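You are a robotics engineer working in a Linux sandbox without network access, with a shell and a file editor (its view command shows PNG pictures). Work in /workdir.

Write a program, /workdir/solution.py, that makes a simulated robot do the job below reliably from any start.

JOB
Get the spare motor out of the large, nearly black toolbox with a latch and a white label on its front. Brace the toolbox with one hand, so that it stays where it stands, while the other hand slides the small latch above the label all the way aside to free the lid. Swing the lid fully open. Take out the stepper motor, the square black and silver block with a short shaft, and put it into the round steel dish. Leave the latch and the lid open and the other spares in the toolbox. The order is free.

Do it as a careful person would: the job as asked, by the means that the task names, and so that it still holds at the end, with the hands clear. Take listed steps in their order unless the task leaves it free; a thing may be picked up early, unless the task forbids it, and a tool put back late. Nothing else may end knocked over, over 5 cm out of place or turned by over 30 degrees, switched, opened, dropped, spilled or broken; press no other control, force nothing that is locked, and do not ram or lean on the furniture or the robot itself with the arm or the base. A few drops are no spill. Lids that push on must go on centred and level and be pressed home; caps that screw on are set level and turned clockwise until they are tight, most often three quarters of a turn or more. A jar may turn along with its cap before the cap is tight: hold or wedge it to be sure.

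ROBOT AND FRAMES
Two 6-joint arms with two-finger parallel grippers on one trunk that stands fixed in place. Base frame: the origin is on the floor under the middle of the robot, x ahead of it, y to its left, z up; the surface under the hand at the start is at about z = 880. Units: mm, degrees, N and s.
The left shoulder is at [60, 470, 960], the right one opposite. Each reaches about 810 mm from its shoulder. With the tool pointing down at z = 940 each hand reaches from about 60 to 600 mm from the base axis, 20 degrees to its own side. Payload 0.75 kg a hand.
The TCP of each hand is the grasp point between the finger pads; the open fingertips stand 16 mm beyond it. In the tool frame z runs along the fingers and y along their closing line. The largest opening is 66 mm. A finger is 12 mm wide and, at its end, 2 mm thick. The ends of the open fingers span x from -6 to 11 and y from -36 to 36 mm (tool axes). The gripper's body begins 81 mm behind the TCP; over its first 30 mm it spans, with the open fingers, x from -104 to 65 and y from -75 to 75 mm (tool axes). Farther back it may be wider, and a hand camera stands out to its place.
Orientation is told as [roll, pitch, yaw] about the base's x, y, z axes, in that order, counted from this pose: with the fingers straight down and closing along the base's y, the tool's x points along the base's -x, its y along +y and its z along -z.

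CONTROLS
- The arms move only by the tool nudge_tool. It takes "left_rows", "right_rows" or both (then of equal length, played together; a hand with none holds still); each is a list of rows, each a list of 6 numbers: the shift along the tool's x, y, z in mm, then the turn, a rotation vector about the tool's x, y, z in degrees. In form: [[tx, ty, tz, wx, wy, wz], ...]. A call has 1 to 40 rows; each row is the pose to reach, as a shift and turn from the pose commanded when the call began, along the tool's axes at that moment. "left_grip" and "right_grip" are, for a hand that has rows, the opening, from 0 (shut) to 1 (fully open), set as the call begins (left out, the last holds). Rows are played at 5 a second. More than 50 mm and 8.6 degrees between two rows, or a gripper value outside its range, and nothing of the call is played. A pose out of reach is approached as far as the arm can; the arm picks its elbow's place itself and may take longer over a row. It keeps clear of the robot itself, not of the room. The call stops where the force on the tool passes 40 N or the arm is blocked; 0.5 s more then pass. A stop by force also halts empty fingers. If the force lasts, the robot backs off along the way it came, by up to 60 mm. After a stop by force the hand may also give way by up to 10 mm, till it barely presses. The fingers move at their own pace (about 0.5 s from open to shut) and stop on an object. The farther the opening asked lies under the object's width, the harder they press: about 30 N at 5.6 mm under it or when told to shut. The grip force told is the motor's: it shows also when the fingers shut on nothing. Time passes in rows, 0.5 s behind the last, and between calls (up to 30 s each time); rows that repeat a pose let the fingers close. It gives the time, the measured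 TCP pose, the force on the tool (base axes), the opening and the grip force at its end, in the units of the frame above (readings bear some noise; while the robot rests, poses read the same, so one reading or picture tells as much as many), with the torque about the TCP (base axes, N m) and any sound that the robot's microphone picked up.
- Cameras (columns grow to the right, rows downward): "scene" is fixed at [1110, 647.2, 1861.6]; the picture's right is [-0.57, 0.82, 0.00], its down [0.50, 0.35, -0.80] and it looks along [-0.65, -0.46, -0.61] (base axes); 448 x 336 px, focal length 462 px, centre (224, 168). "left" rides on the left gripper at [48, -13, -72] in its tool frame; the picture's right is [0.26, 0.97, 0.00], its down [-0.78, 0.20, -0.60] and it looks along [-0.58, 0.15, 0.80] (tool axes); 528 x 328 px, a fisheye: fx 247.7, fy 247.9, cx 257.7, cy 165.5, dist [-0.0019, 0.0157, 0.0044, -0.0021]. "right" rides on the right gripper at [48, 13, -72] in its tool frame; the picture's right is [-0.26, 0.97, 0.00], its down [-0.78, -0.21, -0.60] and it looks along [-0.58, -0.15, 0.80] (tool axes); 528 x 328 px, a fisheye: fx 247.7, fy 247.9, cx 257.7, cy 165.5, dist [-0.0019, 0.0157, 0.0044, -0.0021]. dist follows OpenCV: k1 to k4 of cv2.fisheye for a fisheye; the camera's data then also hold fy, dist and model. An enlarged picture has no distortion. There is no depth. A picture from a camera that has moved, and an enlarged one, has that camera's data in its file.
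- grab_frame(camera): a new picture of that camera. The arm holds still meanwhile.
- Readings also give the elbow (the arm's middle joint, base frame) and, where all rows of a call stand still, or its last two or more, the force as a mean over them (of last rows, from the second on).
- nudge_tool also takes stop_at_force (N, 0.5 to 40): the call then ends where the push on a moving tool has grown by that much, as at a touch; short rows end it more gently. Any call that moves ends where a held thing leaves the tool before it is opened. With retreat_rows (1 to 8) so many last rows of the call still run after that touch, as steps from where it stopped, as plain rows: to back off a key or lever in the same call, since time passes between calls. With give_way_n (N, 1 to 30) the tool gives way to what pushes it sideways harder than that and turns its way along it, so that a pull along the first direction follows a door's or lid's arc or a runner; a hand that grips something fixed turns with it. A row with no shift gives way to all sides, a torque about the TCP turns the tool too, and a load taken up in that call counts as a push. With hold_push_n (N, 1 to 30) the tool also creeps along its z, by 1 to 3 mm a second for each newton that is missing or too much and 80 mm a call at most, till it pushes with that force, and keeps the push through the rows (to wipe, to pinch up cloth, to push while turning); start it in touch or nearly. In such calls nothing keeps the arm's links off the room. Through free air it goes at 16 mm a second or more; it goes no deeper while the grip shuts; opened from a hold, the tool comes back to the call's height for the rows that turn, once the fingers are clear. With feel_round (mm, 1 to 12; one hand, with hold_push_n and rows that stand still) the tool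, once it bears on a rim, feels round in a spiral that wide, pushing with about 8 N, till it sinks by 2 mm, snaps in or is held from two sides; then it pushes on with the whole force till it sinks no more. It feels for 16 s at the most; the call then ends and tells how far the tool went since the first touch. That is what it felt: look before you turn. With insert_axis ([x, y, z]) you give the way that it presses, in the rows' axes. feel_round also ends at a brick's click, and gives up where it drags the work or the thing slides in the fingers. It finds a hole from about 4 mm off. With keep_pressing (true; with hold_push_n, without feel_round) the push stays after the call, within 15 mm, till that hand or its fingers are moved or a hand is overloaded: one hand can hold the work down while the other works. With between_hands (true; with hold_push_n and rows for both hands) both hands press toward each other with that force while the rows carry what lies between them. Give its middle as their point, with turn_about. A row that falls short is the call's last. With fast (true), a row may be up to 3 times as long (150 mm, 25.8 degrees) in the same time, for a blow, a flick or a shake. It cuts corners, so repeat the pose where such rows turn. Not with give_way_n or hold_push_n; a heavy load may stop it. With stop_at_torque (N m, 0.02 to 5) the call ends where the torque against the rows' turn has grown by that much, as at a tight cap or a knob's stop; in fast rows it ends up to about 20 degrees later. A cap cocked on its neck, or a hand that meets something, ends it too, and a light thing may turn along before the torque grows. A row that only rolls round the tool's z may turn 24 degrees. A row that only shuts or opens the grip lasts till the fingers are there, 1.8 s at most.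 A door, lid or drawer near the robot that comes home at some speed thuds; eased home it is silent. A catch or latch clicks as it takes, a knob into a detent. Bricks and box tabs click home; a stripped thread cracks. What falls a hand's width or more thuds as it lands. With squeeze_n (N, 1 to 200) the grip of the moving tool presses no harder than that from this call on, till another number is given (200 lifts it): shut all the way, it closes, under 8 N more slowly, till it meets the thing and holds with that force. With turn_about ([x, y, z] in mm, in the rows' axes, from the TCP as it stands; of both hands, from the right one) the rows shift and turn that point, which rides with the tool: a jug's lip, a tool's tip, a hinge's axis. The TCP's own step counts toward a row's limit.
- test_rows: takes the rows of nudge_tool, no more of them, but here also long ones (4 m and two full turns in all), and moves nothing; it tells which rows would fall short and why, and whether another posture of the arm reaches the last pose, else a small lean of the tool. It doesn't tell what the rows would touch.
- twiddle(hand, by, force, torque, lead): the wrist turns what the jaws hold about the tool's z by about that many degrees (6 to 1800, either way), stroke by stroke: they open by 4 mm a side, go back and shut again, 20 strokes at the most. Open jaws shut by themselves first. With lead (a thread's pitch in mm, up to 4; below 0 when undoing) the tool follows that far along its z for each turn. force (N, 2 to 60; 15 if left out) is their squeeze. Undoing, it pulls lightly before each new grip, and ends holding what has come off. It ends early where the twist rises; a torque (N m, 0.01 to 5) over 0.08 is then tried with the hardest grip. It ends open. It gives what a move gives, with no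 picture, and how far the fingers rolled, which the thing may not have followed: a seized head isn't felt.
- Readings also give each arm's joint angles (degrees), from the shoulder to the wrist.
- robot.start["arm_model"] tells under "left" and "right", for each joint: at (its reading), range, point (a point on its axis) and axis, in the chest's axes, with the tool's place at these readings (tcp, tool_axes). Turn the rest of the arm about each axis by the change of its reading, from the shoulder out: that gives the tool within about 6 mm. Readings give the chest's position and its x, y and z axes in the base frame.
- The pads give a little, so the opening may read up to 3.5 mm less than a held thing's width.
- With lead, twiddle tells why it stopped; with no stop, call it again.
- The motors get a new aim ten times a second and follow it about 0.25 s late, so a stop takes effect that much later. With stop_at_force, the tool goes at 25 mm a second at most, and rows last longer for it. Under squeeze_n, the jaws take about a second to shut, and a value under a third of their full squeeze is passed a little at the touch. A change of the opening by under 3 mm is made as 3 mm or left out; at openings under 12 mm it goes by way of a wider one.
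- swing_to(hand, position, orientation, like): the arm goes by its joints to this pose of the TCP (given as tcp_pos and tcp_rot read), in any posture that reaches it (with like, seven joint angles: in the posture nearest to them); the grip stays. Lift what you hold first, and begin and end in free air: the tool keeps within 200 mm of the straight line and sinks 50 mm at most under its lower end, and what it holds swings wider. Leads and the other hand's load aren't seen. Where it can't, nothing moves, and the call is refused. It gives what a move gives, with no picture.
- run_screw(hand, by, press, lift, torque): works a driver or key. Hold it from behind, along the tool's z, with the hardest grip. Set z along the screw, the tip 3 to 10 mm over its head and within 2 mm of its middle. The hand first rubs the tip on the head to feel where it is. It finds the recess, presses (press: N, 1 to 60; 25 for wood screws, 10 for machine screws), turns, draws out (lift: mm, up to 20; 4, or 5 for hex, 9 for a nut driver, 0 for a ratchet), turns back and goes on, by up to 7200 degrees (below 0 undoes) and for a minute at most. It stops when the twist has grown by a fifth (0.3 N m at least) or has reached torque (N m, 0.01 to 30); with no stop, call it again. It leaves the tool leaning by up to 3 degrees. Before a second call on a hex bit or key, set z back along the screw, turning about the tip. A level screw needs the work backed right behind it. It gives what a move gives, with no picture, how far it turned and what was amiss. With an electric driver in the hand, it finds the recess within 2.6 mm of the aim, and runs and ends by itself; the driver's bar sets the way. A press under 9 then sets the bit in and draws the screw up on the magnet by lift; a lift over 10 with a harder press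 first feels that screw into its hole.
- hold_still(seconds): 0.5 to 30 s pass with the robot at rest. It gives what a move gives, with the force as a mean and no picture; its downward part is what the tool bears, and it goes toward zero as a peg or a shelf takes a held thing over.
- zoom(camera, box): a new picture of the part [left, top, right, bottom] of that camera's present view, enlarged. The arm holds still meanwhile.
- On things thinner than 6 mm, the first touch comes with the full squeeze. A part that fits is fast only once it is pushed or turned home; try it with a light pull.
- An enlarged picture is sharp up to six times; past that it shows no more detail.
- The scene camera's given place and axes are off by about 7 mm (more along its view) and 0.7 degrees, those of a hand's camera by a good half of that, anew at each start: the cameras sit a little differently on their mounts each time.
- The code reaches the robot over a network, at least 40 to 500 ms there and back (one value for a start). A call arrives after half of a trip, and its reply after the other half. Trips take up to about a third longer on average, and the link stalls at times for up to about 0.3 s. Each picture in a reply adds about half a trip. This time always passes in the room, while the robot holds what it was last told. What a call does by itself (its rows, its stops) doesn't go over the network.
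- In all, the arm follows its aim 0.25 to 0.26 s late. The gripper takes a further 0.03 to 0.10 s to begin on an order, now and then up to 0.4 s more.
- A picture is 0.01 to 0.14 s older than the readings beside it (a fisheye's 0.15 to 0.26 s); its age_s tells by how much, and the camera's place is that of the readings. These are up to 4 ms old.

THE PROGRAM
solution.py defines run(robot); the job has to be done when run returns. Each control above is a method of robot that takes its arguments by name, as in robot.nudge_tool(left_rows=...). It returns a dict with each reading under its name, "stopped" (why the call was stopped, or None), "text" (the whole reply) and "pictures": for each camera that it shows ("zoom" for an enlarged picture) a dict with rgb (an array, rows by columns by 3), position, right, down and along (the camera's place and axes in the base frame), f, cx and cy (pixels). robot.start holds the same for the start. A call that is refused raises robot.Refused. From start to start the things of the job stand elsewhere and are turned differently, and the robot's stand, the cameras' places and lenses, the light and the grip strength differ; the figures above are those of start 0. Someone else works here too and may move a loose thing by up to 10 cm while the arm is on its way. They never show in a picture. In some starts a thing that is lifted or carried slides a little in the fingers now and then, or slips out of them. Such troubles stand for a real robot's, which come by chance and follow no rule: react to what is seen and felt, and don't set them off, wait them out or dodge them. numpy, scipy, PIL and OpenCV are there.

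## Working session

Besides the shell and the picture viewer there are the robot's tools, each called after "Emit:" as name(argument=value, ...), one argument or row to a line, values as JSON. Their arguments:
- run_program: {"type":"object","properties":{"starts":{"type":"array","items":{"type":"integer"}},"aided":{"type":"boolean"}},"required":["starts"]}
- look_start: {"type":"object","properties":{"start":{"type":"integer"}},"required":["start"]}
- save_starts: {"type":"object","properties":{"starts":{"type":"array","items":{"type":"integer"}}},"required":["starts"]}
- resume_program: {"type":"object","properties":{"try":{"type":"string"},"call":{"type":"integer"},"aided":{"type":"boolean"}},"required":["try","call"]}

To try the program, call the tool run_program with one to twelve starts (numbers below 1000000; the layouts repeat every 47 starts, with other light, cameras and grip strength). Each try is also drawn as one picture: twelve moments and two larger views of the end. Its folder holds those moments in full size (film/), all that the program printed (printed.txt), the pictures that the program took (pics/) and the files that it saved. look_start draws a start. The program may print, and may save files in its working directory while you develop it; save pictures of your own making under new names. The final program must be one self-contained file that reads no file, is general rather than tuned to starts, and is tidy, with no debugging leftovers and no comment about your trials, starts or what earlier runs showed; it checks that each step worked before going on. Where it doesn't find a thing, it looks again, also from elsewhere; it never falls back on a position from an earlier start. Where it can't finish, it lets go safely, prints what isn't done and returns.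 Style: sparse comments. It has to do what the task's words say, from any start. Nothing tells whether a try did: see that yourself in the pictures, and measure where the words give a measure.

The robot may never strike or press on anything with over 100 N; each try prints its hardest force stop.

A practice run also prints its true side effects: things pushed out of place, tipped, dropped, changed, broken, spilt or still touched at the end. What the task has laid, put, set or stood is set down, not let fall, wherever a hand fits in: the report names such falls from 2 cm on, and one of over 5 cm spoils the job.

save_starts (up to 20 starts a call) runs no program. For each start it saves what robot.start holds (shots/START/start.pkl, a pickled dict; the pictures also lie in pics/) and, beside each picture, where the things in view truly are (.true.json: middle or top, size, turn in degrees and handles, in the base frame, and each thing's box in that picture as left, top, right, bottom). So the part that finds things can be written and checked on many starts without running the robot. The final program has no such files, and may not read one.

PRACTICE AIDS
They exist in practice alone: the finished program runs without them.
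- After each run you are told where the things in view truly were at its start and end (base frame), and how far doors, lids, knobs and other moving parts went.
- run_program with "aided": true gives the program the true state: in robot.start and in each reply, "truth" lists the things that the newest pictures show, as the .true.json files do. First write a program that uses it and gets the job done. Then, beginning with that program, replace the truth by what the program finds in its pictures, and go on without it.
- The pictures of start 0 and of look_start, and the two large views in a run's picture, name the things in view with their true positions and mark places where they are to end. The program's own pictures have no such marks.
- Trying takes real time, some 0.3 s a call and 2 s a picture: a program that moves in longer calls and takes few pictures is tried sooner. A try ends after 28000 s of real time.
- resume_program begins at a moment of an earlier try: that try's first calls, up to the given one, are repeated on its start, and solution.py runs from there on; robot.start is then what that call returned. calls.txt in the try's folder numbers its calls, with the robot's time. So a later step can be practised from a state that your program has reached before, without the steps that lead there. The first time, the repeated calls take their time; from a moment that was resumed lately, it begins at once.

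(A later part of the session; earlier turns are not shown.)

```bash
cd /workdir; wc -l src/*.py; cat src/a_geom.py src/b_arm.py
```

```text
  129 src/a_geom.py
  235 src/b_arm.py
  187 src/c_view.py
  155 src/d_hand.py
  195 src/e_things.py
   42 src/f_motor.py
  481 src/g_job.py
  286 src/h_fetch.py
   83 src/i_main.py
   28 src/x1.py
   11 src/x2.py
   28 src/y1.py
   34 src/y2.py
   14 src/y3.py
 1908 total
"""Open the toolbox and put its stepper motor into the steel dish. Units: mm, degrees, N."""
import contextlib
import functools
import itertools
import math

import cv2
import numpy as np
from scipy.optimize import least_squares
from scipy.spatial.transform import Rotation

TABLE = 880.0
X, Y, Z = np.eye(3)


class Failed(Exception):
    pass


class Stopped(Failed):
    pass


class Lost(Failed):
    pass


# ---------------------------------------------------------------- geometry

def unit(v):
    v = np.asarray(v, float)
    return v / np.linalg.norm(v, axis=-1, keepdims=True)


def turn(rotvec):
    return cv2.Rodrigues(np.radians(np.asarray(rotvec, float)))[0]


def rotvec(R):
    return Rotation.from_matrix(R).as_rotvec(degrees=True)


def pose(R=np.eye(3), p=(0, 0, 0)):
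    T = np.eye(4)
    T[:3, :3], T[:3, 3] = R, p
    return T


def flat_pose(x, y, yaw, z=TABLE):
    return pose(turn(yaw * Z), (x, y, z))


def yaw_of(T):
    return math.degrees(math.atan2(T[1, 0], T[0, 0]))


def wrap(angle, period=360):
    return (angle + period / 2) % period - period / 2


def inv(T):
    return pose(T[:3, :3].T, -T[:3, :3].T @ T[:3, 3])


def apply(T, points):
    return np.asarray(points, float) @ T[:3, :3].T + T[:3, 3]


def shifted(T, shift):
    return pose(T[:3, :3], T[:3, 3] + shift)


def blend(A, B, t):
    R = turn(t * rotvec(B[:3, :3] @ A[:3, :3].T)) @ A[:3, :3]
    return pose(R, (1 - t) * A[:3, 3] + t * B[:3, 3])


def gap(A, B):
    return np.linalg.norm(A[:3, 3] - B[:3, 3]), np.linalg.norm(rotvec(A[:3, :3].T @ B[:3, :3]))


def heading(azimuth):
    return np.array([math.cos(math.radians(azimuth)), math.sin(math.radians(azimuth)), 0.0])


def aimed(azimuth, dip, roll=0.0):
    """Tool axes for fingers that point along an azimuth, dipped below level; at roll 0 they close level."""
    return turn(azimuth * Z) @ turn((90 + dip) * Y) @ turn(roll * Z)


def placed(R, tool_point, at):
    return pose(R, np.asarray(at, float) - R @ tool_point)


def grid(*axes):
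    return np.array(list(itertools.product(*axes)), float)


def corners(low, high):
    return grid(*zip(low, high))


def block(T, low, high):
    """An obstacle: a cuboid in the frame T."""
    low, high = np.asarray(low, float), np.asarray(high, float)
    return inv(T @ pose(p=(low + high) / 2)), (high - low) / 2


def grown(blocks, by):
    return [(frame, half + by) for frame, half in blocks]


def distances(points, blocks):
    least = np.full(len(points), np.inf)
    for frame, half in blocks:
        d = np.abs(apply(frame, points)) - half
        least = np.minimum(least, np.linalg.norm(np.maximum(d, 0), axis=1) + np.minimum(d.max(1), 0))
    return least


def blocked(eye, points, blocks, beyond=np.inf):
    """Whether the rays from the eye through these points meet a block; beyond=1 ends them at the points."""
    hit = np.zeros(len(points), bool)
    for frame, half in blocks:
        start = apply(frame, eye)
        way = apply(frame, points) - start + 1e-9
        ends = np.stack([(-half - start) / way, (half - start) / way])
        hit |= np.maximum(ends.min(0).max(1), 0) < np.minimum(ends.max(0).min(1), beyond)
    return hit

# ---------------------------------------------------------------- arms

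UPPER_ARM, UPPER_BEND, FOREARM, HAND = math.hypot(60, 300), math.atan2(60, 300), 300.0, 200.0
JOINT_LOW = np.array([-175, -104, 2, -175, -105, -175.0])
JOINT_HIGH = np.array([175, 70, 178, 175, 126, 175.0])
FRICTION = np.array([0.16, 1.05, 0.46, 0.18, 0.27, 0.18])
STIFFNESS = np.array([2.8, 3.8, 6.5, 0.9, 1.8, 0.15])  # N m a degree
READ_FRICTION = np.array([0.55, 0.7, 3.8])  # N m
WOBBLE = np.array([0.15, 0.3, 0.2, 0.3, 0.3, 0.4])
TOOL_DOWN = np.diag([-1.0, 1.0, -1.0])
OPEN = 66.0


def rot_z(a):
    c, s = math.cos(a), math.sin(a)
    return np.array([[c, -s, 0], [s, c, 0], [0, 0, 1]])


def rot_y(a):
    c, s = math.cos(a), math.sin(a)
    return np.array([[c, 0, s], [0, 1, 0], [-s, 0, c]])


def awkward(q):
    """Cost of a posture: near a joint's limit, a stretched elbow or a straight wrist."""
    if q is None:
        return math.inf
    room = np.minimum(q - JOINT_LOW, JOINT_HIGH - q).min()
    if room < 6 or q[2] < 26 or q[4] < 11:
        return math.inf
    return sum(max(0.0, over) ** 2 for over in ((20 - room) / 10, (58 - q[2]) / 14, (35 - q[4]) / 12, (abs(q[3]) - 110) / 40))


class Linkage:
    """Kinematics of one arm; side is 1 for the right arm and -1 for its mirror image."""

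    def __init__(self, side):
        self.side = side
        self.shoulder = np.array([60.0, -470.0 * side, 960.0])

    def links(self, q):
        q = np.radians(q)
        waist = rot_z(self.side * q[0])
        elbow = self.shoulder + UPPER_ARM * (waist @ rot_y(q[1] + UPPER_BEND))[:, 2]
        fore = waist @ rot_y(q[1] + q[2])
        wrist = elbow + FOREARM * fore[:, 2]
        R = fore @ rot_z(self.side * q[3]) @ rot_y(q[4]) @ rot_z(self.side * q[5])
        return elbow, wrist, pose(R, wrist + HAND * R[:, 2])

    def fk(self, q):
        return self.links(q)[2]

    def ik(self, T, near=None):
        """Joint angles for a tool pose, elbow up, or None where it is too far."""
        w = T[:3, 3] - HAND * T[:3, 2] - self.shoulder
        c = (w @ w - UPPER_ARM ** 2 - FOREARM ** 2) / (2 * UPPER_ARM * FOREARM)
        if abs(c) > 1:
            return None
        waist, bend = math.atan2(w[1], w[0]), math.acos(c)
        lean = math.atan2(math.hypot(w[0], w[1]), w[2]) - math.atan2(FOREARM * math.sin(bend), UPPER_ARM + FOREARM * c)
        M = (rot_z(waist) @ rot_y(lean + bend)).T @ T[:3, :3]
        pitch = math.acos(max(-1, min(1, M[2, 2])))
        both = [np.degrees([self.side * waist, lean - UPPER_BEND, bend + UPPER_BEND,
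                            self.side * math.atan2(k * M[1, 2], k * M[0, 2]), k * pitch,
                            self.side * math.atan2(k * M[2, 1], -k * M[2, 0])]) for k in (1, -1)]
        return both[0] if near is None else min(both, key=lambda q: np.abs(wrap(q - near)[3:5]).sum())

    def bearing(self, point):
        return math.degrees(math.atan2(point[1] - self.shoulder[1], point[0] - self.shoulder[0]))

    def sag(self, q):
        """How far each joint hangs from its command, friction aside."""
        elbow, wrist, T = self.links(q)
        out = heading(self.side * q[0])
        e, w, t = (out @ (p - self.shoulder) / 1000 for p in (elbow, wrist, T[:3, 3]))
        return np.array([0, 3.6 * e + 1.2 * (t - w) + 0.82, 0.3, 0, 0.7 * (t - w), 0])

    def levers(self, q, point):
        """Metres that this point of the tool moves for a radian of each joint."""
        at = apply(self.fk(q), point)
        return np.array([apply(self.fk(q + d), point) - at for d in 0.01 * np.eye(6)]) / math.radians(0.01) / 1000

    def give(self, q, point):
        """Degrees that each joint gives way for a newton at this point of the tool."""
        return self.levers(q, point) / STIFFNESS[:, None]

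    def drag(self, q, direction):
        """The push that friction adds to the force reading while the tool moves this way."""
        levers = self.levers(q, np.zeros(3))[:3]
        return np.linalg.solve(levers, READ_FRICTION * np.sign(np.linalg.solve(levers.T, direction)))


class Arm(Linkage):
    """One arm, steered in true coordinates, with its sag and joint friction allowed for."""

    def __init__(self, robot, name):
        super().__init__(1 if name == "right" else -1)
        self.robot, self.name, self.partner = robot, name, None
        self.bias, self.friction, self.lead = np.zeros(6), FRICTION.copy(), np.zeros(6)
        self.error_shift, self.error_turn = np.zeros(3), np.eye(3)
        self.read(robot.start)
        self.aim = self.reading
        self.opening = OPEN

    def read(self, reply):
        R = Rotation.from_euler("xyz", reply[self.name + "_tcp_rot"], degrees=True).as_matrix() @ TOOL_DOWN
        self.reading = pose(R, reply[self.name + "_tcp_pos"])
        joints = np.delete(np.array(reply[self.name + "_joint angles"], float), 2)
        q = self.ik(self.reading, joints)
        self.q = joints if q is None or np.abs(q - joints).max() > 3 else q
        self.width = reply[self.name + "_width"]
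        self.force = np.array(reply[self.name + "_ft_force"], float)

    @property
    def tool(self):
        return self.as_true(self.reading)

    def locate(self, tool):
        """Take the tool's true pose from a picture."""
        self.error_shift = tool[:3, 3] - self.reading[:3, 3]
        self.error_turn = tool[:3, :3] @ self.reading[:3, :3].T

    def as_true(self, T):
        return pose(self.error_turn @ T[:3, :3], T[:3, 3] + self.error_shift)

    def as_read(self, T):
        return pose(self.error_turn.T @ T[:3, :3], T[:3, 3] - self.error_shift)

    def posture(self, T):
        return self.ik(self.as_read(T))

    def effort(self, poses):
        postures = [self.posture(T) for T in poses]
        worst = max(map(awkward, postures))
        return worst if worst == math.inf or np.abs(np.diff(postures, axis=0)).max(initial=0) < 150 else math.inf

    def eased(self, T, pivot):
        """The pose, leant back toward the shoulder about a point as far as the arm needs."""
        axis = np.cross(heading(self.bearing(pivot)), Z)
        leant = {angle: placed(turn(angle * axis), pivot, pivot) @ T for angle in range(0, 41, 4)}
        return leant[min(leant, key=lambda angle: self.effort([leant[angle]]) + (angle / 9) ** 2)]

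    def felt(self, point, direction):
        """How hard this point of the tool pushes along a direction, from how far the joints are held back."""
        held = wrap(self.ik(self.aim, self.q) - self.q) + self.sag(self.q) - self.bias - self.lead * self.friction
        give = self.give(self.q, point) @ direction / WOBBLE
        return give @ (held / WOBBLE) / (give @ give)

    def play(self, aims, **options):
        """Send commanded poses as rows."""
        for first in range(0, len(aims), 40):
            part = aims[first:first + 40]
            steps = [inv(self.aim) @ T for T in part]
            rows = [[float(v) for v in (*S[:3, 3], *rotvec(S[:3, :3]))] for S in steps]
            reply = self.robot.nudge_tool(**{self.name + "_rows": rows, self.name + "_grip": self.opening / OPEN}, **options)
            self.read(reply)
            self.partner.read(reply)
            self.aim = part[-1]
            if DEBUG: log(self, reply)
            if reply["stopped"]:
                self.aim, self.partner.aim = self.reading, self.partner.reading
                raise Stopped(reply["stopped"])

    def send(self, path):
        """Command these joint positions, one a row where a row can take it."""
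        aims, last = [], self.aim
        for q in path:
            T = self.fk(np.clip(q, np.maximum(JOINT_LOW, [-180, -180, 17, -180, -180, -180]) + 1, JOINT_HIGH - 1))
            far, angle = gap(last, T)
            n = int(max(far / 48, angle / 8.2)) + 1
            aims += [blend(last, T, (k + 1) / n) for k in range(n)]
            last = T
        self.play(aims)

    def hold(self, q, load=0):
        self.lead = np.zeros(6)
        self.send([q - self.sag(q) + self.bias + load] * 2)

    def drive(self, path, load=None):
        """Follow joint positions, leading each joint by its friction.
        In touch with something, a load is given; in free air, the miss at the end corrects the model."""
        led, first = [], self.q
        for before, q in zip([first, *path], path):
            self.lead = np.clip(self.lead + (q - before) / 0.06, -1, 1)
            led.append(q - self.sag(q) + self.lead * self.friction + self.bias + (0 if load is None else load))
        self.send(led)
        if load is None:
            miss = np.clip(path[-1] - self.q, -1, 1)
            telling = (np.abs(self.lead) == 1) & ((miss * self.lead > 0) | ((self.q - first) * self.lead > 0.1))
            self.bias = np.clip(self.bias + 0.5 * miss * telling, -2, 2)
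            self.friction = np.clip(self.friction + 0.2 * miss * telling * self.lead, 0.5 * FRICTION, 1.5 * FRICTION)

    def line(self, targets, pace):
        """Joint positions along straight lines through true poses; pace is mm a row."""
        path, last, q = [], self.reading, self.q
        for target in targets:
            target = self.as_read(target)
            far, angle = gap(last, target)
            n = int(max(far / pace, angle / min(6.0, pace / 2))) + 1
            for k in range(n):
                q = self.ik(blend(last, target, (k + 1) / n), q)
                if q is None or (q < JOINT_LOW).any() or (q > JOINT_HIGH).any():
                    raise Failed(f"the {self.name} hand cannot reach")
                path.append(q)
            last = target
        return path

    def move(self, *targets, pace=15.0, load=None):
        self.drive(self.line(targets, pace), load)

    def settle(self, target, within=1.5, pace=15.0):
        """Move through free air, and correct until the reading is on the target."""
        for _ in range(4):
            self.move(target, pace=pace)
            if DEBUG: print('   settle', (self.tool - target)[:3, 3].round(1))
            if gap(self.tool, target)[0] < within:
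                break

    def touch_down(self, target, spare):
        """Sink in short steps, from above the target to at most so far below it, until something bears the tool."""
        self.move(shifted(target, 24 * Z))
        self.move(shifted(target, 12 * Z), pace=6)
        heights = [self.tool[2, 3]]
        for rise in np.arange(8, -spare - 8, -4):
            self.move(shifted(target, rise * Z), pace=5, load=0)
            heights.append(self.tool[2, 3])
            if DEBUG: print('   touch', rise, (self.tool - target)[:3, 3].round(1))
            if len(heights) > 2 and heights[-3] - heights[-1] < 3 and heights[-1] - target[2, 3] - rise > 5:
                return True
        return False

    def grip(self, opening, rows=3, **options):
        self.opening = opening
        self.play([self.aim] * rows, **options)
```

```bash
cd /workdir; cat src/c_view.py src/d_hand.py
```

```text
# ---------------------------------------------------------------- pictures

def camera_pose(picture):
    axes = np.column_stack([picture["right"], picture["down"], picture["along"]])
    return pose(Rotation.from_matrix(axes).as_matrix(), picture["position"])


def pixel(picture, points):
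    """Where points in the camera's own frame fall in its whole picture, fisheye or not."""
    p = np.asarray(points, float)
    off = np.hypot(p[..., 0], p[..., 1]) + 1e-9
    scale = np.arctan2(off, p[..., 2]) / off if picture.get("model") == "fisheye" else 1 / np.maximum(p[..., 2], 1)
    return p[..., :2] * (picture["f"] * scale)[..., None] + (picture["cx"], picture["cy"])


def ramp(value, low, high):
    return np.clip((value - low) / (high - low), 0, 1)


class View:
    """A picture without distortion, and the pose of the camera that took it."""

    def __init__(self, picture, camera):
        self.rgb = np.asarray(picture["rgb"]).astype(np.float32)
        self.f, self.centre = picture["f"], np.array([picture["cx"], picture["cy"]]) - 0.5
        self.camera = camera
        self.size = np.array(self.rgb.shape[1::-1])
        self.light = cv2.GaussianBlur(self.rgb.mean(2), (0, 0), 0.8)
        self.tone = np.log(self.light + 12)
        soft = cv2.GaussianBlur(self.rgb, (0, 0), 1.2) + 8
        self.warmth = np.log(soft[..., 0] / soft[..., 2])
        self.hidden = np.zeros(self.light.shape, np.uint8)

    def project(self, points):
        p = (np.asarray(points, float) - self.camera[:3, 3]) @ self.camera[:3, :3]
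        return self.centre + self.f * p[..., :2] / np.maximum(p[..., 2:], 1)

    def rays(self, uv):
        d = (np.asarray(uv, float) - self.centre) / self.f
        return np.concatenate([d, np.ones_like(d[..., :1])], -1) @ self.camera[:3, :3].T

    def on_level(self, uv, height):
        d = self.rays(uv)
        return self.camera[:3, 3] + d * (height - self.camera[2, 3]) / d[..., 2:]

    def scale(self, point):
        """Pixels to a millimetre at this point."""
        return self.f / max((point - self.camera[:3, 3]) @ self.camera[:3, 2], 1)

    def sample(self, image, uv):
        flat = np.asarray(uv, np.float32).reshape(-1, 2)
        padded = np.resize(flat, (-(-len(flat) // 1024), 1024, 2))
        values = cv2.remap(image, padded, None, cv2.INTER_LINEAR, borderMode=cv2.BORDER_REPLICATE)
        return values.ravel()[:len(flat)].reshape(np.shape(uv)[:-1])

    def at(self, image, points, unseen):
        """What an image of this view holds at points in the room."""
        uv = self.project(points)
        return np.where(self.shows(uv), self.sample(image, uv), unseen)

    def against_wood(self):
        """Tone and warmth, counted from those of the bare table: the warm, bright part of the picture."""
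        seen = self.hidden == 0
        tone, warmth = self.tone[seen], self.warmth[seen]
        bright = tone > np.percentile(tone, 97) - 0.6
        bare = bright & (warmth >= np.percentile(warmth[bright], 85) - 0.12)
        return self.tone - np.median(tone[bare]), self.warmth - np.median(warmth[bare])

    def woody(self):
        tone, warmth = self.against_wood
        return ramp(warmth, -0.2, -0.08) * ramp(tone, -0.8, -0.5)

    def glow(self):
        """Brightness, with what is greyer than wood toned down."""
        return self.light * np.exp(np.clip(self.against_wood[1], -0.4, 0))

    def silver(self):
        """Brightness, with what is greyer than wood toned up."""
        return self.light * np.exp(-2.5 * np.clip(self.against_wood[1], -0.25, 0.05))

    def shows(self, uv):
        return ((uv > 1) & (uv < self.size - 2)).all(-1) & (self.sample(self.hidden, uv) == 0)

    def hide(self, points, margin=0):
        """Leave out what lies behind the convex hull of these points."""
        hull = cv2.convexHull(np.clip(self.project(points), -9000, 9000).round().astype(np.int32))
        cv2.fillConvexPoly(self.hidden, hull, 255)
        if margin:
            cv2.polylines(self.hidden, [hull], True, 255, 2 * int(margin))

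    def normals(self, edges):
        """Picture points of model edges, and unit normals toward their brighter side."""
        uv = self.project(edges[:, 0])
        along = unit(self.project(edges[:, 0] + edges[:, 1]) - uv + 1e-9)
        normal = np.stack([-along[:, 1], along[:, 0]], -1)
        side = ((self.project(edges[:, 0] + edges[:, 2]) - uv) * normal).sum(-1)
        return uv, normal * np.where(side < 0, -1, 1)[:, None]

    def match(self, edges, reach, contrast, cue):
        """Look across each edge for a step up in the image named by cue; "relief" takes a step either way.
        Gives points, normals and which were found."""
        uv, normal = self.normals(edges)
        offsets = np.arange(-reach - 2, reach + 2.1, 0.5)
        lines = uv[:, None] + offsets[:, None] * normal[:, None]
        profile = self.sample(self.light if cue == "relief" else getattr(self, cue), lines)
        step = profile[:, 6:] - profile[:, :-6]
        step = np.abs(step) if cue == "relief" else step
        offsets, rows = offsets[3:-3], np.arange(len(uv))
        relative = step / ((profile[:, 6:] + profile[:, :-6]) / 2 + 12)
        weight = self.shows(lines[:, 3:-3]) * (1 - 0.4 * (offsets / (reach + 1)) ** 2)
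        k = 1 + np.argmax((np.sqrt(np.maximum(step, 0) * np.maximum(relative, 0)) * weight)[:, 1:-1], 1)
        a, b, c = step[rows, k - 1], step[rows, k], step[rows, k + 1]
        at = offsets[k] + 0.25 * np.clip((a - c) / np.minimum(a - 2 * b + c, -1e-6), -2, 2)
        found = (relative[rows, k] > contrast) & self.shows(uv) & (weight[rows, k] > 0)
        return uv + at[:, None] * normal, normal, found


def edge(a, b, brighter, count):
    """Samples of a straight edge: rows of point, direction and the way to its brighter side."""
    a, b = np.asarray(a, float), np.asarray(b, float)
    t = (np.arange(count) + 1.0)[:, None] / (count + 1)
    return np.stack([a + t * (b - a), np.tile(unit(b - a), (count, 1)), np.tile(unit(brighter), (count, 1))], 1)


def outline(points, counts):
    """Edges of a flat polygon that is brighter than what is around it."""
    middle = np.mean(points, 0)
    return np.concatenate([edge(a, b, middle - (a + b) / 2, n) for a, b, n in zip(points, np.roll(points, -1, 0), counts)])


def circle(radius, height, count):
    out = np.array([heading(a) for a in np.linspace(0, 360, count, endpoint=False)])
    return np.stack([radius * out + height * Z, np.cross(Z, out), out], 1)


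def cuboid_edges(low, high, spacing):
    """The twelve edges of a dark cuboid."""
    middle = np.add(low, high) / 2
    return np.concatenate([edge(a, b, np.sign((a + b) / 2 - middle), max(1, round(np.abs(b - a).max() / spacing)))
                           for a, b in itertools.combinations(corners(low, high), 2) if np.count_nonzero(a - b) == 1])


def moved(T, edges):
    out = edges @ T[:3, :3].T
    out[:, 0] += T[:3, 3]
    return out


def on_steps(view, edges, contrast, within, cue):
    """For each edge, whether it shows and whether it lies on a step in the picture."""
    target, _, found = view.match(edges, round(2 * within), contrast, cue)
    uv = view.project(edges[:, 0])
    return view.shows(uv), found & (np.linalg.norm(target - uv, axis=1) < within)


def fit_edges(view, model, x, spread, reaches, contrast, within=1.5, cue="light"):
    """Fit the parameters of model(x) -> edges to the picture; spread is how far each may be from zero.
    Gives the parameters, and which edges show and which fit."""
    x, prior = np.array(x, float), np.diag(1 / np.square(spread))
    for reach in reaches:
        target, normal, found = view.match(model(x), max(2, round(reach)), contrast, cue)
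        if found.sum() < 6:
            break

        def misses(x):
            return ((view.project(model(x)[:, 0]) - target) * normal).sum(1)[found]

        for leeway in (0.9, 0.6, 0.4, 0.3):
            r = misses(x)
            J = np.stack([(misses(x + d) - r) / 0.01 for d in 0.01 * np.eye(len(x))], 1)
            w = 1 / (1 + (r / max(0.6, leeway * reach)) ** 2) ** 2 / max(1, reach / 3) ** 2
            x -= np.linalg.solve(J.T @ (w[:, None] * J) + prior, J.T @ (w * r) + prior @ x)
    return x, *on_steps(view, model(x), contrast, within, cue)


def share(shown, good):
    return good.sum() / (shown.sum() + 0.3 * (~shown).sum() + 1)


def nudged(T, x):
    """A pose shifted by x[:3] and turned by x[3:] about its own origin."""
    return pose(turn(x[3:6]) @ T[:3, :3], T[:3, 3] + x[:3])


# ---------------------------------------------------------------- hands

TIP_X, TIP_Z = 3.75, 16.0
TIP = np.array([TIP_X, 0, TIP_Z])
HAND_PARTS = (((-22, -75, -103), (22, 75, -72)), ((-32, -75, -101), (32, 75, -88)), ((-110, -25, -140), (-35, 25, -96)),
              ((38, -23, -92), (65, 23, -72)), ((-35, -35, -215), (35, 35, -103)))
LINK_RADIUS = 40.0
PARKED = np.array([0, -19, 91, 0, 109, 0.0])


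def finger_section(back, side, opening=OPEN):
    """Corners of a finger's cross-section, so far behind its tip."""
    low, high = -1.3 - 0.339 * back, 8.8 + 0.205 * back + 0.4 * min(max(back - 50, 0), 20)
    inner, outer = opening / 2 + 0.09 * back, opening / 2 + min(1.6 + 0.424 * back, 27)
    return np.array([[x, side * y, TIP_Z - back] for x, y in ((low, inner), (high, inner), (high, outer), (low, outer))])


def finger_outline():
    parts = []
    for side in (-1, 1):
        tip, base = finger_section(0, side), finger_section(24, side)
        parts += [edge(tip[0], base[0], -X, 14), edge(tip[0], tip[1], Z, 10), edge(tip[2], base[2], X, 14)]
    return np.concatenate(parts)


def finger_hulls(opening):
    return [np.r_[finger_section(a, side, opening), finger_section(b, side, opening)]
            for side in (-1, 1) for a, b in ((0, 50), (50, 70), (70, 80))]


@functools.lru_cache(None)
def hand_points(opening):
    points = [finger_section(back, side, opening) for side in (-1, 1) for back in range(0, 89, 4)]
    for low, high in HAND_PARTS:
        lattice = grid(*(np.linspace(a, b, int((b - a) / 18) + 2) for a, b in zip(low, high)))
        points.append(lattice[((lattice == low) | (lattice == high)).any(1)])
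    return np.concatenate(points)


class Hand(Arm):
    """An arm with its gripper's shape and its camera."""

    def __init__(self, robot, name):
        super().__init__(robot, name)
        self.lens = robot.start["pictures"][name]
        self.camera = self.mount = inv(self.reading) @ camera_pose(self.lens)
        self.calibrated, self.cargo = False, np.zeros((0, 3))
        free = np.zeros(self.lens["rgb"].shape[:2], np.uint8)
        free[1:-1, 20:-20] = 255
        for hull in finger_hulls(OPEN):
            between = np.concatenate([a + t * (hull - a) for a in hull for t in (0, 0.5)])
            cv2.fillConvexPoly(free, cv2.convexHull(pixel(self.lens, apply(inv(self.camera), between)).astype(np.int32)), 0)
        self.field = cv2.distanceTransform(free, cv2.DIST_L2, 3)

    def blocks(self, q=None):
        """The arm as obstacles."""
        elbow, wrist, T = self.links(self.q if q is None else q)
        T, r = self.as_true(T), LINK_RADIUS
        reach = self.opening / 2
        parts = [block(T, low, high) for low, high in HAND_PARTS]
        parts += [block(T, (-14, -reach - 16, -20), (16, reach + 16, 16)), block(T, (-28, -reach - 27, -72), (31, reach + 27, -20))]
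        for a, b in ((self.shoulder, elbow), (elbow, wrist)):
            along = unit(b - a)
            across = unit(np.cross(along, Z + 1e-3 * X))
            parts.append(block(pose(np.column_stack([along, across, np.cross(along, across)]), a), (-r, -r, -r), (310 + r, r, r)))
        return parts

    def clearance(self, q, obstacles, opening=None, behind=None):
        """Least distance from the obstacles and the table of the arm and its cargo, or of what lies behind the tips."""
        elbow, wrist, T = self.links(q)
        points = np.r_[hand_points(round(self.opening if opening is None else opening)), self.cargo]
        points = apply(self.as_true(T), points if behind is None else points[points[:, 2] < TIP_Z - behind])
        spine = elbow + np.linspace(0, 1, 9)[:, None] * (wrist - elbow)
        points, radius = np.r_[points, spine], np.r_[np.zeros(len(points)), np.full(len(spine), LINK_RADIUS)]
        return (np.minimum(distances(points, obstacles), points[:, 2] - TABLE) - radius).min()

    def room(self, poses, obstacles, opening=None, behind=None):
        return min(self.clearance(self.posture(T), obstacles, opening, behind) for T in poses)

    def swing(self, a, b, pace):
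        """Joint positions from a to b, eased at both ends."""
        far = sum(gap(self.fk(a + t * (b - a)), self.fk(a + (t + 0.25) * (b - a)))[0] for t in (0, 0.25, 0.5, 0.75))
        n = int(1.5 * max(far, 6 * np.abs(b - a).max()) / pace) + 2
        return [a + (b - a) * t * t * (3 - 2 * t) for t in np.arange(1, n + 1) / n]

    def travel(self, goal, obstacles, pace=40.0):
        """Go to a posture through free air, by way of raised ones if need be."""
        def raised(q, by):
            return q + by * np.array([0, -1, 0.25, 0, 0, 0])

        start = self.q
        ends = [self.clearance(q, obstacles) for q in (start, goal)]
        routes = [[raised(start, a)] * (a > 0) + [raised(goal, b)] * (b > 0)
                  for a, b in sorted(itertools.product((0, 12, 25, 45), repeat=2), key=sum)]
        routes += [[raised(start, a), PARKED, raised(goal, a)] for a in (12, 25)]
        for margin in (45, 30, 18):
            for route in routes:
                stops = [start, *route, goal]
                path = [q for a, b in zip(stops, stops[1:]) for q in self.swing(a, b, pace)]
                tips = np.array([self.fk(q)[:3, 3] for q in path])
                needed = np.minimum(margin, np.minimum(*(end - 2 + 0.2 * np.linalg.norm(tips - self.fk(q)[:3, 3], axis=1)
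                                                         for end, q in zip(ends, (start, goal)))))
                if all(self.clearance(q, obstacles) >= need for q, need in zip(path, needed)):
                    return self.drive(path)
        raise Failed(f"the {self.name} hand finds no free way")

    def hide_from(self, view):
        for frame, half in self.blocks():
            points = apply(inv(frame), corners(-half, half))
            if (apply(inv(view.camera), points)[:, 2] > 20).all():
                view.hide(points)

    def sees(self, tool, points):
        """How far inside the camera's free field, in pixels, the points lie with the tool at this pose."""
        uv = pixel(self.lens, apply(inv(tool @ self.camera), points))
        u, v = np.clip(uv, 0, np.array(self.field.shape[::-1]) - 1).astype(int).T
        return self.field[v, u].min()

    def look(self, points, margin=0.15, hide=True):
        """An enlarged picture of these points."""
        uv = pixel(self.lens, apply(inv(self.tool @ self.camera), points))
        size = np.array(self.lens["rgb"].shape[1::-1])
        middle, half = (uv.max(0) + uv.min(0)) / 2, np.maximum(np.ptp(uv, axis=0) * (0.5 + margin), 44)
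        low = np.clip(middle - half, 0, size - 88)
        high = np.clip(middle + half, low + 88, size)
        reply = self.robot.zoom(camera=self.name, box=[float(v) for v in (*low, *high)])
        picture = reply["pictures"]["zoom"]
        self.reading = camera_pose(picture) @ inv(self.mount)
        self.q = self.ik(self.reading, self.q)
        view = View(picture, self.tool @ self.camera)
        for hull in (finger_hulls(self.width) + [self.cargo] * bool(len(self.cargo))) * hide:
            view.hide(apply(self.tool, hull), 3 + view.f / 150)
        if DEBUG: keep(self, view, reply)
        return view

    def look_around(self):
        return self.look(apply(self.tool @ self.camera, [[-200, -70, 100], [200, 70, 100]]), 0)

    def calibrate(self):
        """Find where the camera sits on its mount from the open fingertips, seen against the table."""
        outline = finger_outline()
        view = self.look(apply(self.tool, outline[:, 0]), 0.2, hide=False)
        view.camera = self.camera
        uv, normal = view.normals(outline)
        guesses = grid(range(-10, 11), range(-10, 11), range(-10, 11, 2)) @ self.camera[:3, :3].T
        uv = view.project(outline[::2, 0] - guesses[:, None])
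        step = view.sample(view.tone, uv + 4 * normal[::2]) - view.sample(view.tone, uv - 4 * normal[::2])
        start = np.r_[guesses[np.clip(step, -0.3, 0.6).sum(1).argmax()], 0, 0, 0]
        x, _, good = fit_edges(view, lambda x: moved(self.camera @ inv(nudged(self.camera, x)), outline),
                               start, [5, 5, 5, 0.1, 0.1, 0.1], (8, 4, 2), 0.3)
        if DEBUG: print('calib', self.name, x[:3].round(1), good.reshape(2, -1).mean(1))
        if good.reshape(2, -1).mean(1).min() > 0.85:
            self.camera, self.calibrated = nudged(self.camera, x), True
```

```bash
cd /workdir; cat src/e_things.py src/f_motor.py
```

```text
# ---------------------------------------------------------------- the toolbox (x along it, front toward -y)

BODY = ((-115, -63, 0), (115, 67, 88))
LID = ((-115, -63, 88), (115, 67, 105))
LID_OUTLINE = ((-115, -63, 88), (115, 67, 98))
WALLS = (((-115, -63, 0), (-112, 67, 88)), ((112, -63, 0), (115, 67, 88)), ((-115, -63, 0), (115, -60, 88)),
         ((-115, 64, 0), (115, 67, 88)), ((-7, -63, 0), (-3, 67, 66)))
FLOOR = 3.0
FITTINGS = ((-86, -78, 73), (37, -63, 96))
HINGE = np.array([0, 69.6, 88])
LABEL = np.array([[-35, -63.2, 53.6], [35, -63.2, 53.6], [35, -63.2, 33.6], [-35, -63.2, 33.6]])
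RIDGE_HALF, LATCH_TRAVEL, LID_OPEN = 2.2, 26.0, 96.0
BENCH = grid(np.arange(180, 760, 12), np.arange(-450, 560, 12), [TABLE])
PRINTER = block(pose(), (630, -900, TABLE), (1100, -190, 1260))  # with the sweep of its door
REVERSED = flat_pose(0, 4, 180, 0)


def near(T, reach, step=12):
    offsets = grid(np.arange(-reach, reach + 1, step), np.arange(-reach, reach + 1, step), [0])
    return (*T[:2, 3], TABLE) + offsets[np.linalg.norm(offsets, axis=1) <= reach + step / 2]


def lid_pose(angle):
    return placed(turn(-angle * X), HINGE, HINGE)


def box_edges(lid, spacing):
    return np.r_[cuboid_edges(*BODY, spacing), moved(lid_pose(lid), cuboid_edges(*LID_OUTLINE, spacing))]


def box_corners(lid):
    return np.r_[corners(*BODY), apply(lid_pose(lid), corners(*LID))]


def silhouette(view, box, lid):
    edges = box_edges(lid, 9)
    solids = [block(np.eye(4), *BODY), block(lid_pose(lid), *LID_OUTLINE)]
    return edges[~blocked(apply(inv(box), view.camera[:3, 3]), edges[:, 0] + 1.5 * edges[:, 2], solids)]


def search_box(view, lid, places, yaws):
    """The likeliest poses of a dark shape like the toolbox, best first."""
    tone = view.against_wood[0]
    unlike = np.maximum(view.woody, ramp(tone, -0.3, 0))
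    edges = box_edges(lid, 55) if lid else cuboid_edges(BODY[0], LID_OUTLINE[1], 45)
    core = grid(np.linspace(-90, 90, 5), (-38, 0, 42), (30, 70))
    places = places[view.at(unlike, places + 50 * Z, 0) < 0.8]
    found = []
    for yaw in yaws * bool(len(places)):
        R = turn(yaw * Z)
        inside, outside, middle = (view.at(unlike, places[:, None] + points @ R.T, unseen) for points, unseen in
                                   ((edges[:, 0] - 11 * edges[:, 2], 0.1), (edges[:, 0] + 13 * edges[:, 2], 0), (core, 0.2)))
        score = (outside * (1 - inside)).mean(1) - 0.8 * inside.mean(1) - 0.5 * middle.mean(1)
        found += [(score[k], flat_pose(*places[k, :2], yaw)) for k in np.argsort(-score)[:3]]
    best = []
    for _, box in sorted(found, key=lambda item: -item[0]):
        if all(gap(box, other)[0] > 40 or abs(wrap(yaw_of(box) - yaw_of(other), 180)) > 25 for other in best):
            best.append(box)
    return best[:3]


def fit_box(view, box, lid):
    """Fit the toolbox's outline. Gives the share of the outline that is seen and fits, and the pose."""
    middle = pose(p=(0, 0, 60))
    start, x, scale = box @ middle, np.zeros(6), view.scale(box[:3, 3])
    for reaches in ((28, 20), (14, 9), (6, 4)):
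        edges = moved(inv(middle), silhouette(view, nudged(start, x) @ inv(middle), lid))
        x, shown, good = fit_edges(view, lambda x: moved(nudged(start, x), edges), x, [40, 40, 20, 1.2, 1.2, 10],
                                   scale * np.array(reaches), 0.18, max(1.5, 3 * scale), "glow")
    return share(shown, good), nudged(start, x) @ inv(middle)


def box_evidence(view, box, lid):
    """How much of the outline lies on a step from dark to bright, less what has wood on its inside."""
    edges = moved(box, silhouette(view, box, lid))
    good = on_steps(view, edges, 0.18, max(1.5, 3 * view.scale(box[:3, 3])), "glow")[1]
    return good.sum() - 2 * view.at(view.woody, edges[:, 0] - 7 * edges[:, 2], 0).sum()


def fit_body(view, box, lid, pivot):
    """Fit the outline of the open toolbox's body, given the true height of a point in it."""
    start, x, scale = pose(box[:3, :3], pivot), np.zeros(6), view.scale(pivot)
    solids, edges = [block(box, *BODY), block(box @ lid_pose(lid), *LID)], moved(box, cuboid_edges(*BODY, 4))
    clear = [~blocked(view.camera[:3, 3], edges[:, 0] + d * edges[:, 2], solids) for d in (1.5, 7)]
    edges = moved(inv(start), edges[clear[0] & clear[1]])
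    x, shown, good = fit_edges(view, lambda x: moved(nudged(start, x), edges), x, [12, 12, 0.05, 0.12, 0.12, 4],
                               scale * np.array([13, 9, 5, 3, 2]), 0.18, max(1.5, 1.5 * scale), "glow")
    return good.sum() / (shown.sum() + 8), nudged(start, x) @ inv(start) @ box


def find_box(view, lid, places, yaws):
    fits = [fit_box(view, box, lid) for box in search_box(view, lid, places, list(yaws))]
    return max(fits, key=lambda fit: fit[0], default=(0.0, None))


def levelled(view, seen):
    """A thing's pose on the table, with the camera turned so that the thing stands level."""
    seen = placed(turn(np.degrees(np.cross(seen[:3, 2], Z))), view.camera[:3, 3], view.camera[:3, 3]) @ seen
    return flat_pose(*seen[:2, 3], yaw_of(seen))


def label_evidence(view, box):
    """Above zero where the label is seen in its place, below where it should be and is not."""
    middle = apply(box, LABEL.mean(0))
    on, beside = (view.at(view.tone, apply(box, grid(xs, [-63], (40, 44, 48))), np.nan)
                  for xs in (np.arange(-24, 25, 8), (-85, -70, -55, 55, 70, 85)))
    if unit(view.camera[:3, 3] - middle) @ -box[:3, 1] < 0.2 or np.isnan(on).mean() > 0.3 or np.isnan(beside).mean() > 0.6:
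        return 0.0
    return np.nanpercentile(on, 70) - np.nanmedian(beside) - 0.55


def find_label(view, box):
    """The toolbox's pose as its label shows it, or None."""
    want = view.project(apply(box, LABEL))
    area = cv2.contourArea(want.astype(np.float32))
    low, high = np.percentile(view.tone, [10, 99.5])
    quads = []
    for level in (0.3, 0.45, 0.6, 0.75, 0.88):
        bright = ((view.tone > low + level * (high - low)) & (view.hidden == 0)).astype(np.uint8)
        for contour in cv2.findContours(bright, cv2.RETR_LIST, cv2.CHAIN_APPROX_SIMPLE)[0]:
            hull = cv2.convexHull(contour)
            if len(hull) >= 4 and 0.4 * area < cv2.contourArea(contour) < 2.5 * area:
                quad = cv2.approxPolyN(hull, 4).reshape(-1, 2).astype(float)
                quads += [np.roll(q, k, 0) for q in (quad, quad[::-1]) for k in range(4) if len(q) == 4]
    quads.sort(key=lambda q: np.abs(q - q.mean(0) - want + want.mean(0)).mean())
    middle = LABEL.mean(0)
    label, shape = box @ pose(p=middle), LABEL - middle
    edges = outline(shape, (24, 12, 24, 12))
    starts = [least_squares(lambda x: np.r_[(view.project(apply(nudged(label, x), shape)) - quad).ravel(), x[3:] / 3], np.zeros(6)).x
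              for quad in quads[:4]]
    for x, reaches in [(x, (6, 3, 2)) for x in starts] + [(np.zeros(6), (24, 12, 6, 3, 2))]:
        x, shown, good = fit_edges(view, lambda x: moved(nudged(label, x), edges), x, [200, 200, 200, 8, 8, 8], reaches, 0.25)
        if good.sum() > 0.88 * shown.sum() and min(side.sum() for side in np.split(good, (24, 36, 60))) >= 3:
            return nudged(label, x) @ pose(p=-middle)
    return None


def latch_scores(view, box, offsets):
    def at(image, points):
        return view.at(image, apply(box, offsets[:, None, None] * X + points), np.nan)

    score = 0
    for x, y, low, high in ((-11, -73.5, 74, 94), (11, -73.5, 74, 94), (-11, -69.5, 78, 91), (-2.2, -73.5, 76, 90), (-2.2, -78.5, 76, 90),
                            (2.2, -78.5, 76, 90)):
        line = grid([x], [y], np.arange(low, high))
        aside = 1.5 * X / np.linalg.norm(np.diff(view.project(apply(box, [line[0], line[0] + X])), axis=0))
        score += np.minimum(np.abs(np.nan_to_num(at(view.tone, line + aside) - at(view.tone, line - aside)).mean(1)), 0.2)
    for z in (73, 94.5):
        line = grid(np.arange(-10, 11), [-73.5], [z])
        score += np.minimum(np.abs(np.nan_to_num(at(view.tone, line + 1.5 * Z) - at(view.tone, line - 1.5 * Z))), 0.25).mean(1)
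    face = at(view.tone / 2 - 2 * view.warmth, np.r_[grid(np.arange(-10, 11), [-73.5], np.arange(75, 96, 2)), grid([-11], [-72, -71], np.arange(75, 95))])
    return score + np.nan_to_num(np.clip(face - np.nanmedian(face), -0.3, 0.3)).mean(1)


def latch_offset(view, box):
    """How far the latch stands aside, from the edges of its paler, bluer plate and of its thumb ridge."""
    offsets = np.arange(-2, LATCH_TRAVEL + 3, 0.25)
    return offsets[latch_scores(view, box, offsets).argmax()]


# ---------------------------------------------------------------- the dish

DISH_RADIUS, DISH_HEIGHT, DISH_FLOOR = 75.0, 42.0, 11.0


def search_rim(view, place):
    """The place near this one where the dish's rim meets the most contrast."""
    spots, rim = np.concatenate([near(pose(p=place), 30, 3) + dz * Z for dz in (-11, 0, 11)]), circle(DISH_RADIUS, DISH_HEIGHT, 48)
    aside = max(2.5, 1.5 / view.scale(place)) * rim[:, 2]
    tone, warmth = (view.at(image, spots[:, None] + rim[:, 0] + aside, np.nan) - view.at(image, spots[:, None] + rim[:, 0] - aside, np.nan)
                    for image in (view.tone, view.warmth))
    return spots[np.nan_to_num(np.clip(np.abs(tone) + 2 * warmth, 0, 0.4), nan=0.15).mean(1).argmax()]


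def find_dish(view, places):
    """A grey round thing with the dish's rim. Gives the share of the rim that fits, and the dish's place."""
    tone, warmth = view.against_wood
    steel = ramp(-warmth, 0.06, 0.22) * ramp(tone, -1.0, -0.6)
    inside = np.concatenate([circle(r, DISH_HEIGHT, n)[:, 0] for r, n in ((20, 6), (42, 12), (62, 18))])
    around = circle(DISH_RADIUS + 17, DISH_HEIGHT, 24)[:, 0]
    score = view.at(steel, places[:, None] + inside, 0.3).mean(1) - view.at(steel, places[:, None] + around, 0.2).mean(1)
    rim, fits = circle(DISH_RADIUS - 0.5, DISH_HEIGHT, 72), [(0.0, None)]
    for _ in range(4):
        place = places[score.argmax()]
        if score.max() < 0.22:
            break
        score[np.linalg.norm(places - place, axis=1) < 45] = 0
        scale = view.scale(place)
        for start, reaches in ((pose(p=place), (14, 8, 4, 2)), (pose(p=search_rim(view, place)), (6, 4, 2))):
            x, shown, good = fit_edges(view, lambda x: moved(nudged(start, x), rim), np.zeros(6), [40, 40, 6, 1, 1, 0.1],
                                       scale * np.array(reaches), 0.08, max(1.5, 2.5 * scale), "relief")
            fits.append((share(shown, good), nudged(start, x)))
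    return max(fits, key=lambda fit: fit[0])


# ---------------------------------------------------------------- the motor (origin in its face, z along its shaft)

MOTOR = ((-17.5, -17.5, -36), (17.5, 17.5, 0))
MOTOR_HULL = np.r_[corners(*MOTOR), [[0, 0, 22]]]
MOTOR_MIDDLE = np.array([0, 0, -18.0])


def face_edges(count):
    return np.concatenate([moved(pose(turn(a * Z)), edge((17.7, -15, 0), (17.7, 15, 0), -X, count)) for a in (0, 90, 180, 270)])


def peaks(scores, places, yaws, period, count):
    """Poses at the highest of the scores by yaw and place, kept apart."""
    for _ in range(count):
        i, k = np.unravel_index(scores.argmax(), scores.shape)
        yield pose(turn(yaws[i] * Z), places[k])
        far = np.linalg.norm(places - places[k], axis=1)
        scores -= 0.15 * (far < 14) + 9 * np.outer(np.abs(wrap(yaws - yaws[i], period)) < 14, far < 5)


def search_face(view, places):
    """The likeliest poses of the motor's silver face at these places."""
    shine, edges, yaws, scores = np.log(view.silver + 12), face_edges(5), np.arange(0, 90, 9), []
    for yaw in yaws:
        inside, outside = (view.at(shine, places[:, None] + (edges[:, 0] + d * edges[:, 2]) @ turn(yaw * Z).T, np.nan) for d in (3, -3))
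        sides = np.nan_to_num(np.clip(inside - outside, -0.3, 0.6), nan=0.15).reshape(-1, 4, 5).mean(2)
        scores.append(sides.mean(1) + sides.min(1))
    return list(peaks(np.array(scores), places, yaws, 90, 10))


def fit_face(view, face):
    edges, scale = face_edges(16), view.scale(face[:3, 3])
    x, shown, good = fit_edges(view, lambda x: moved(nudged(face, x), edges), np.zeros(6), [12, 12, 12, 1.0, 1.0, 8],
                               scale * np.array([4, 2.5, 1.2, 0.8]), 0.15, max(1.5, 0.5 * scale), "silver")
    return share(shown, good), nudged(face, x)


def find_motor(view, floors, expected):
    """The motor standing at one of these places. Gives the share of its face's outline that fits, and its pose."""
    return max((fit_face(view, face) for face in search_face(view, floors + 36 * Z) + expected), key=lambda fit: fit[0])
```

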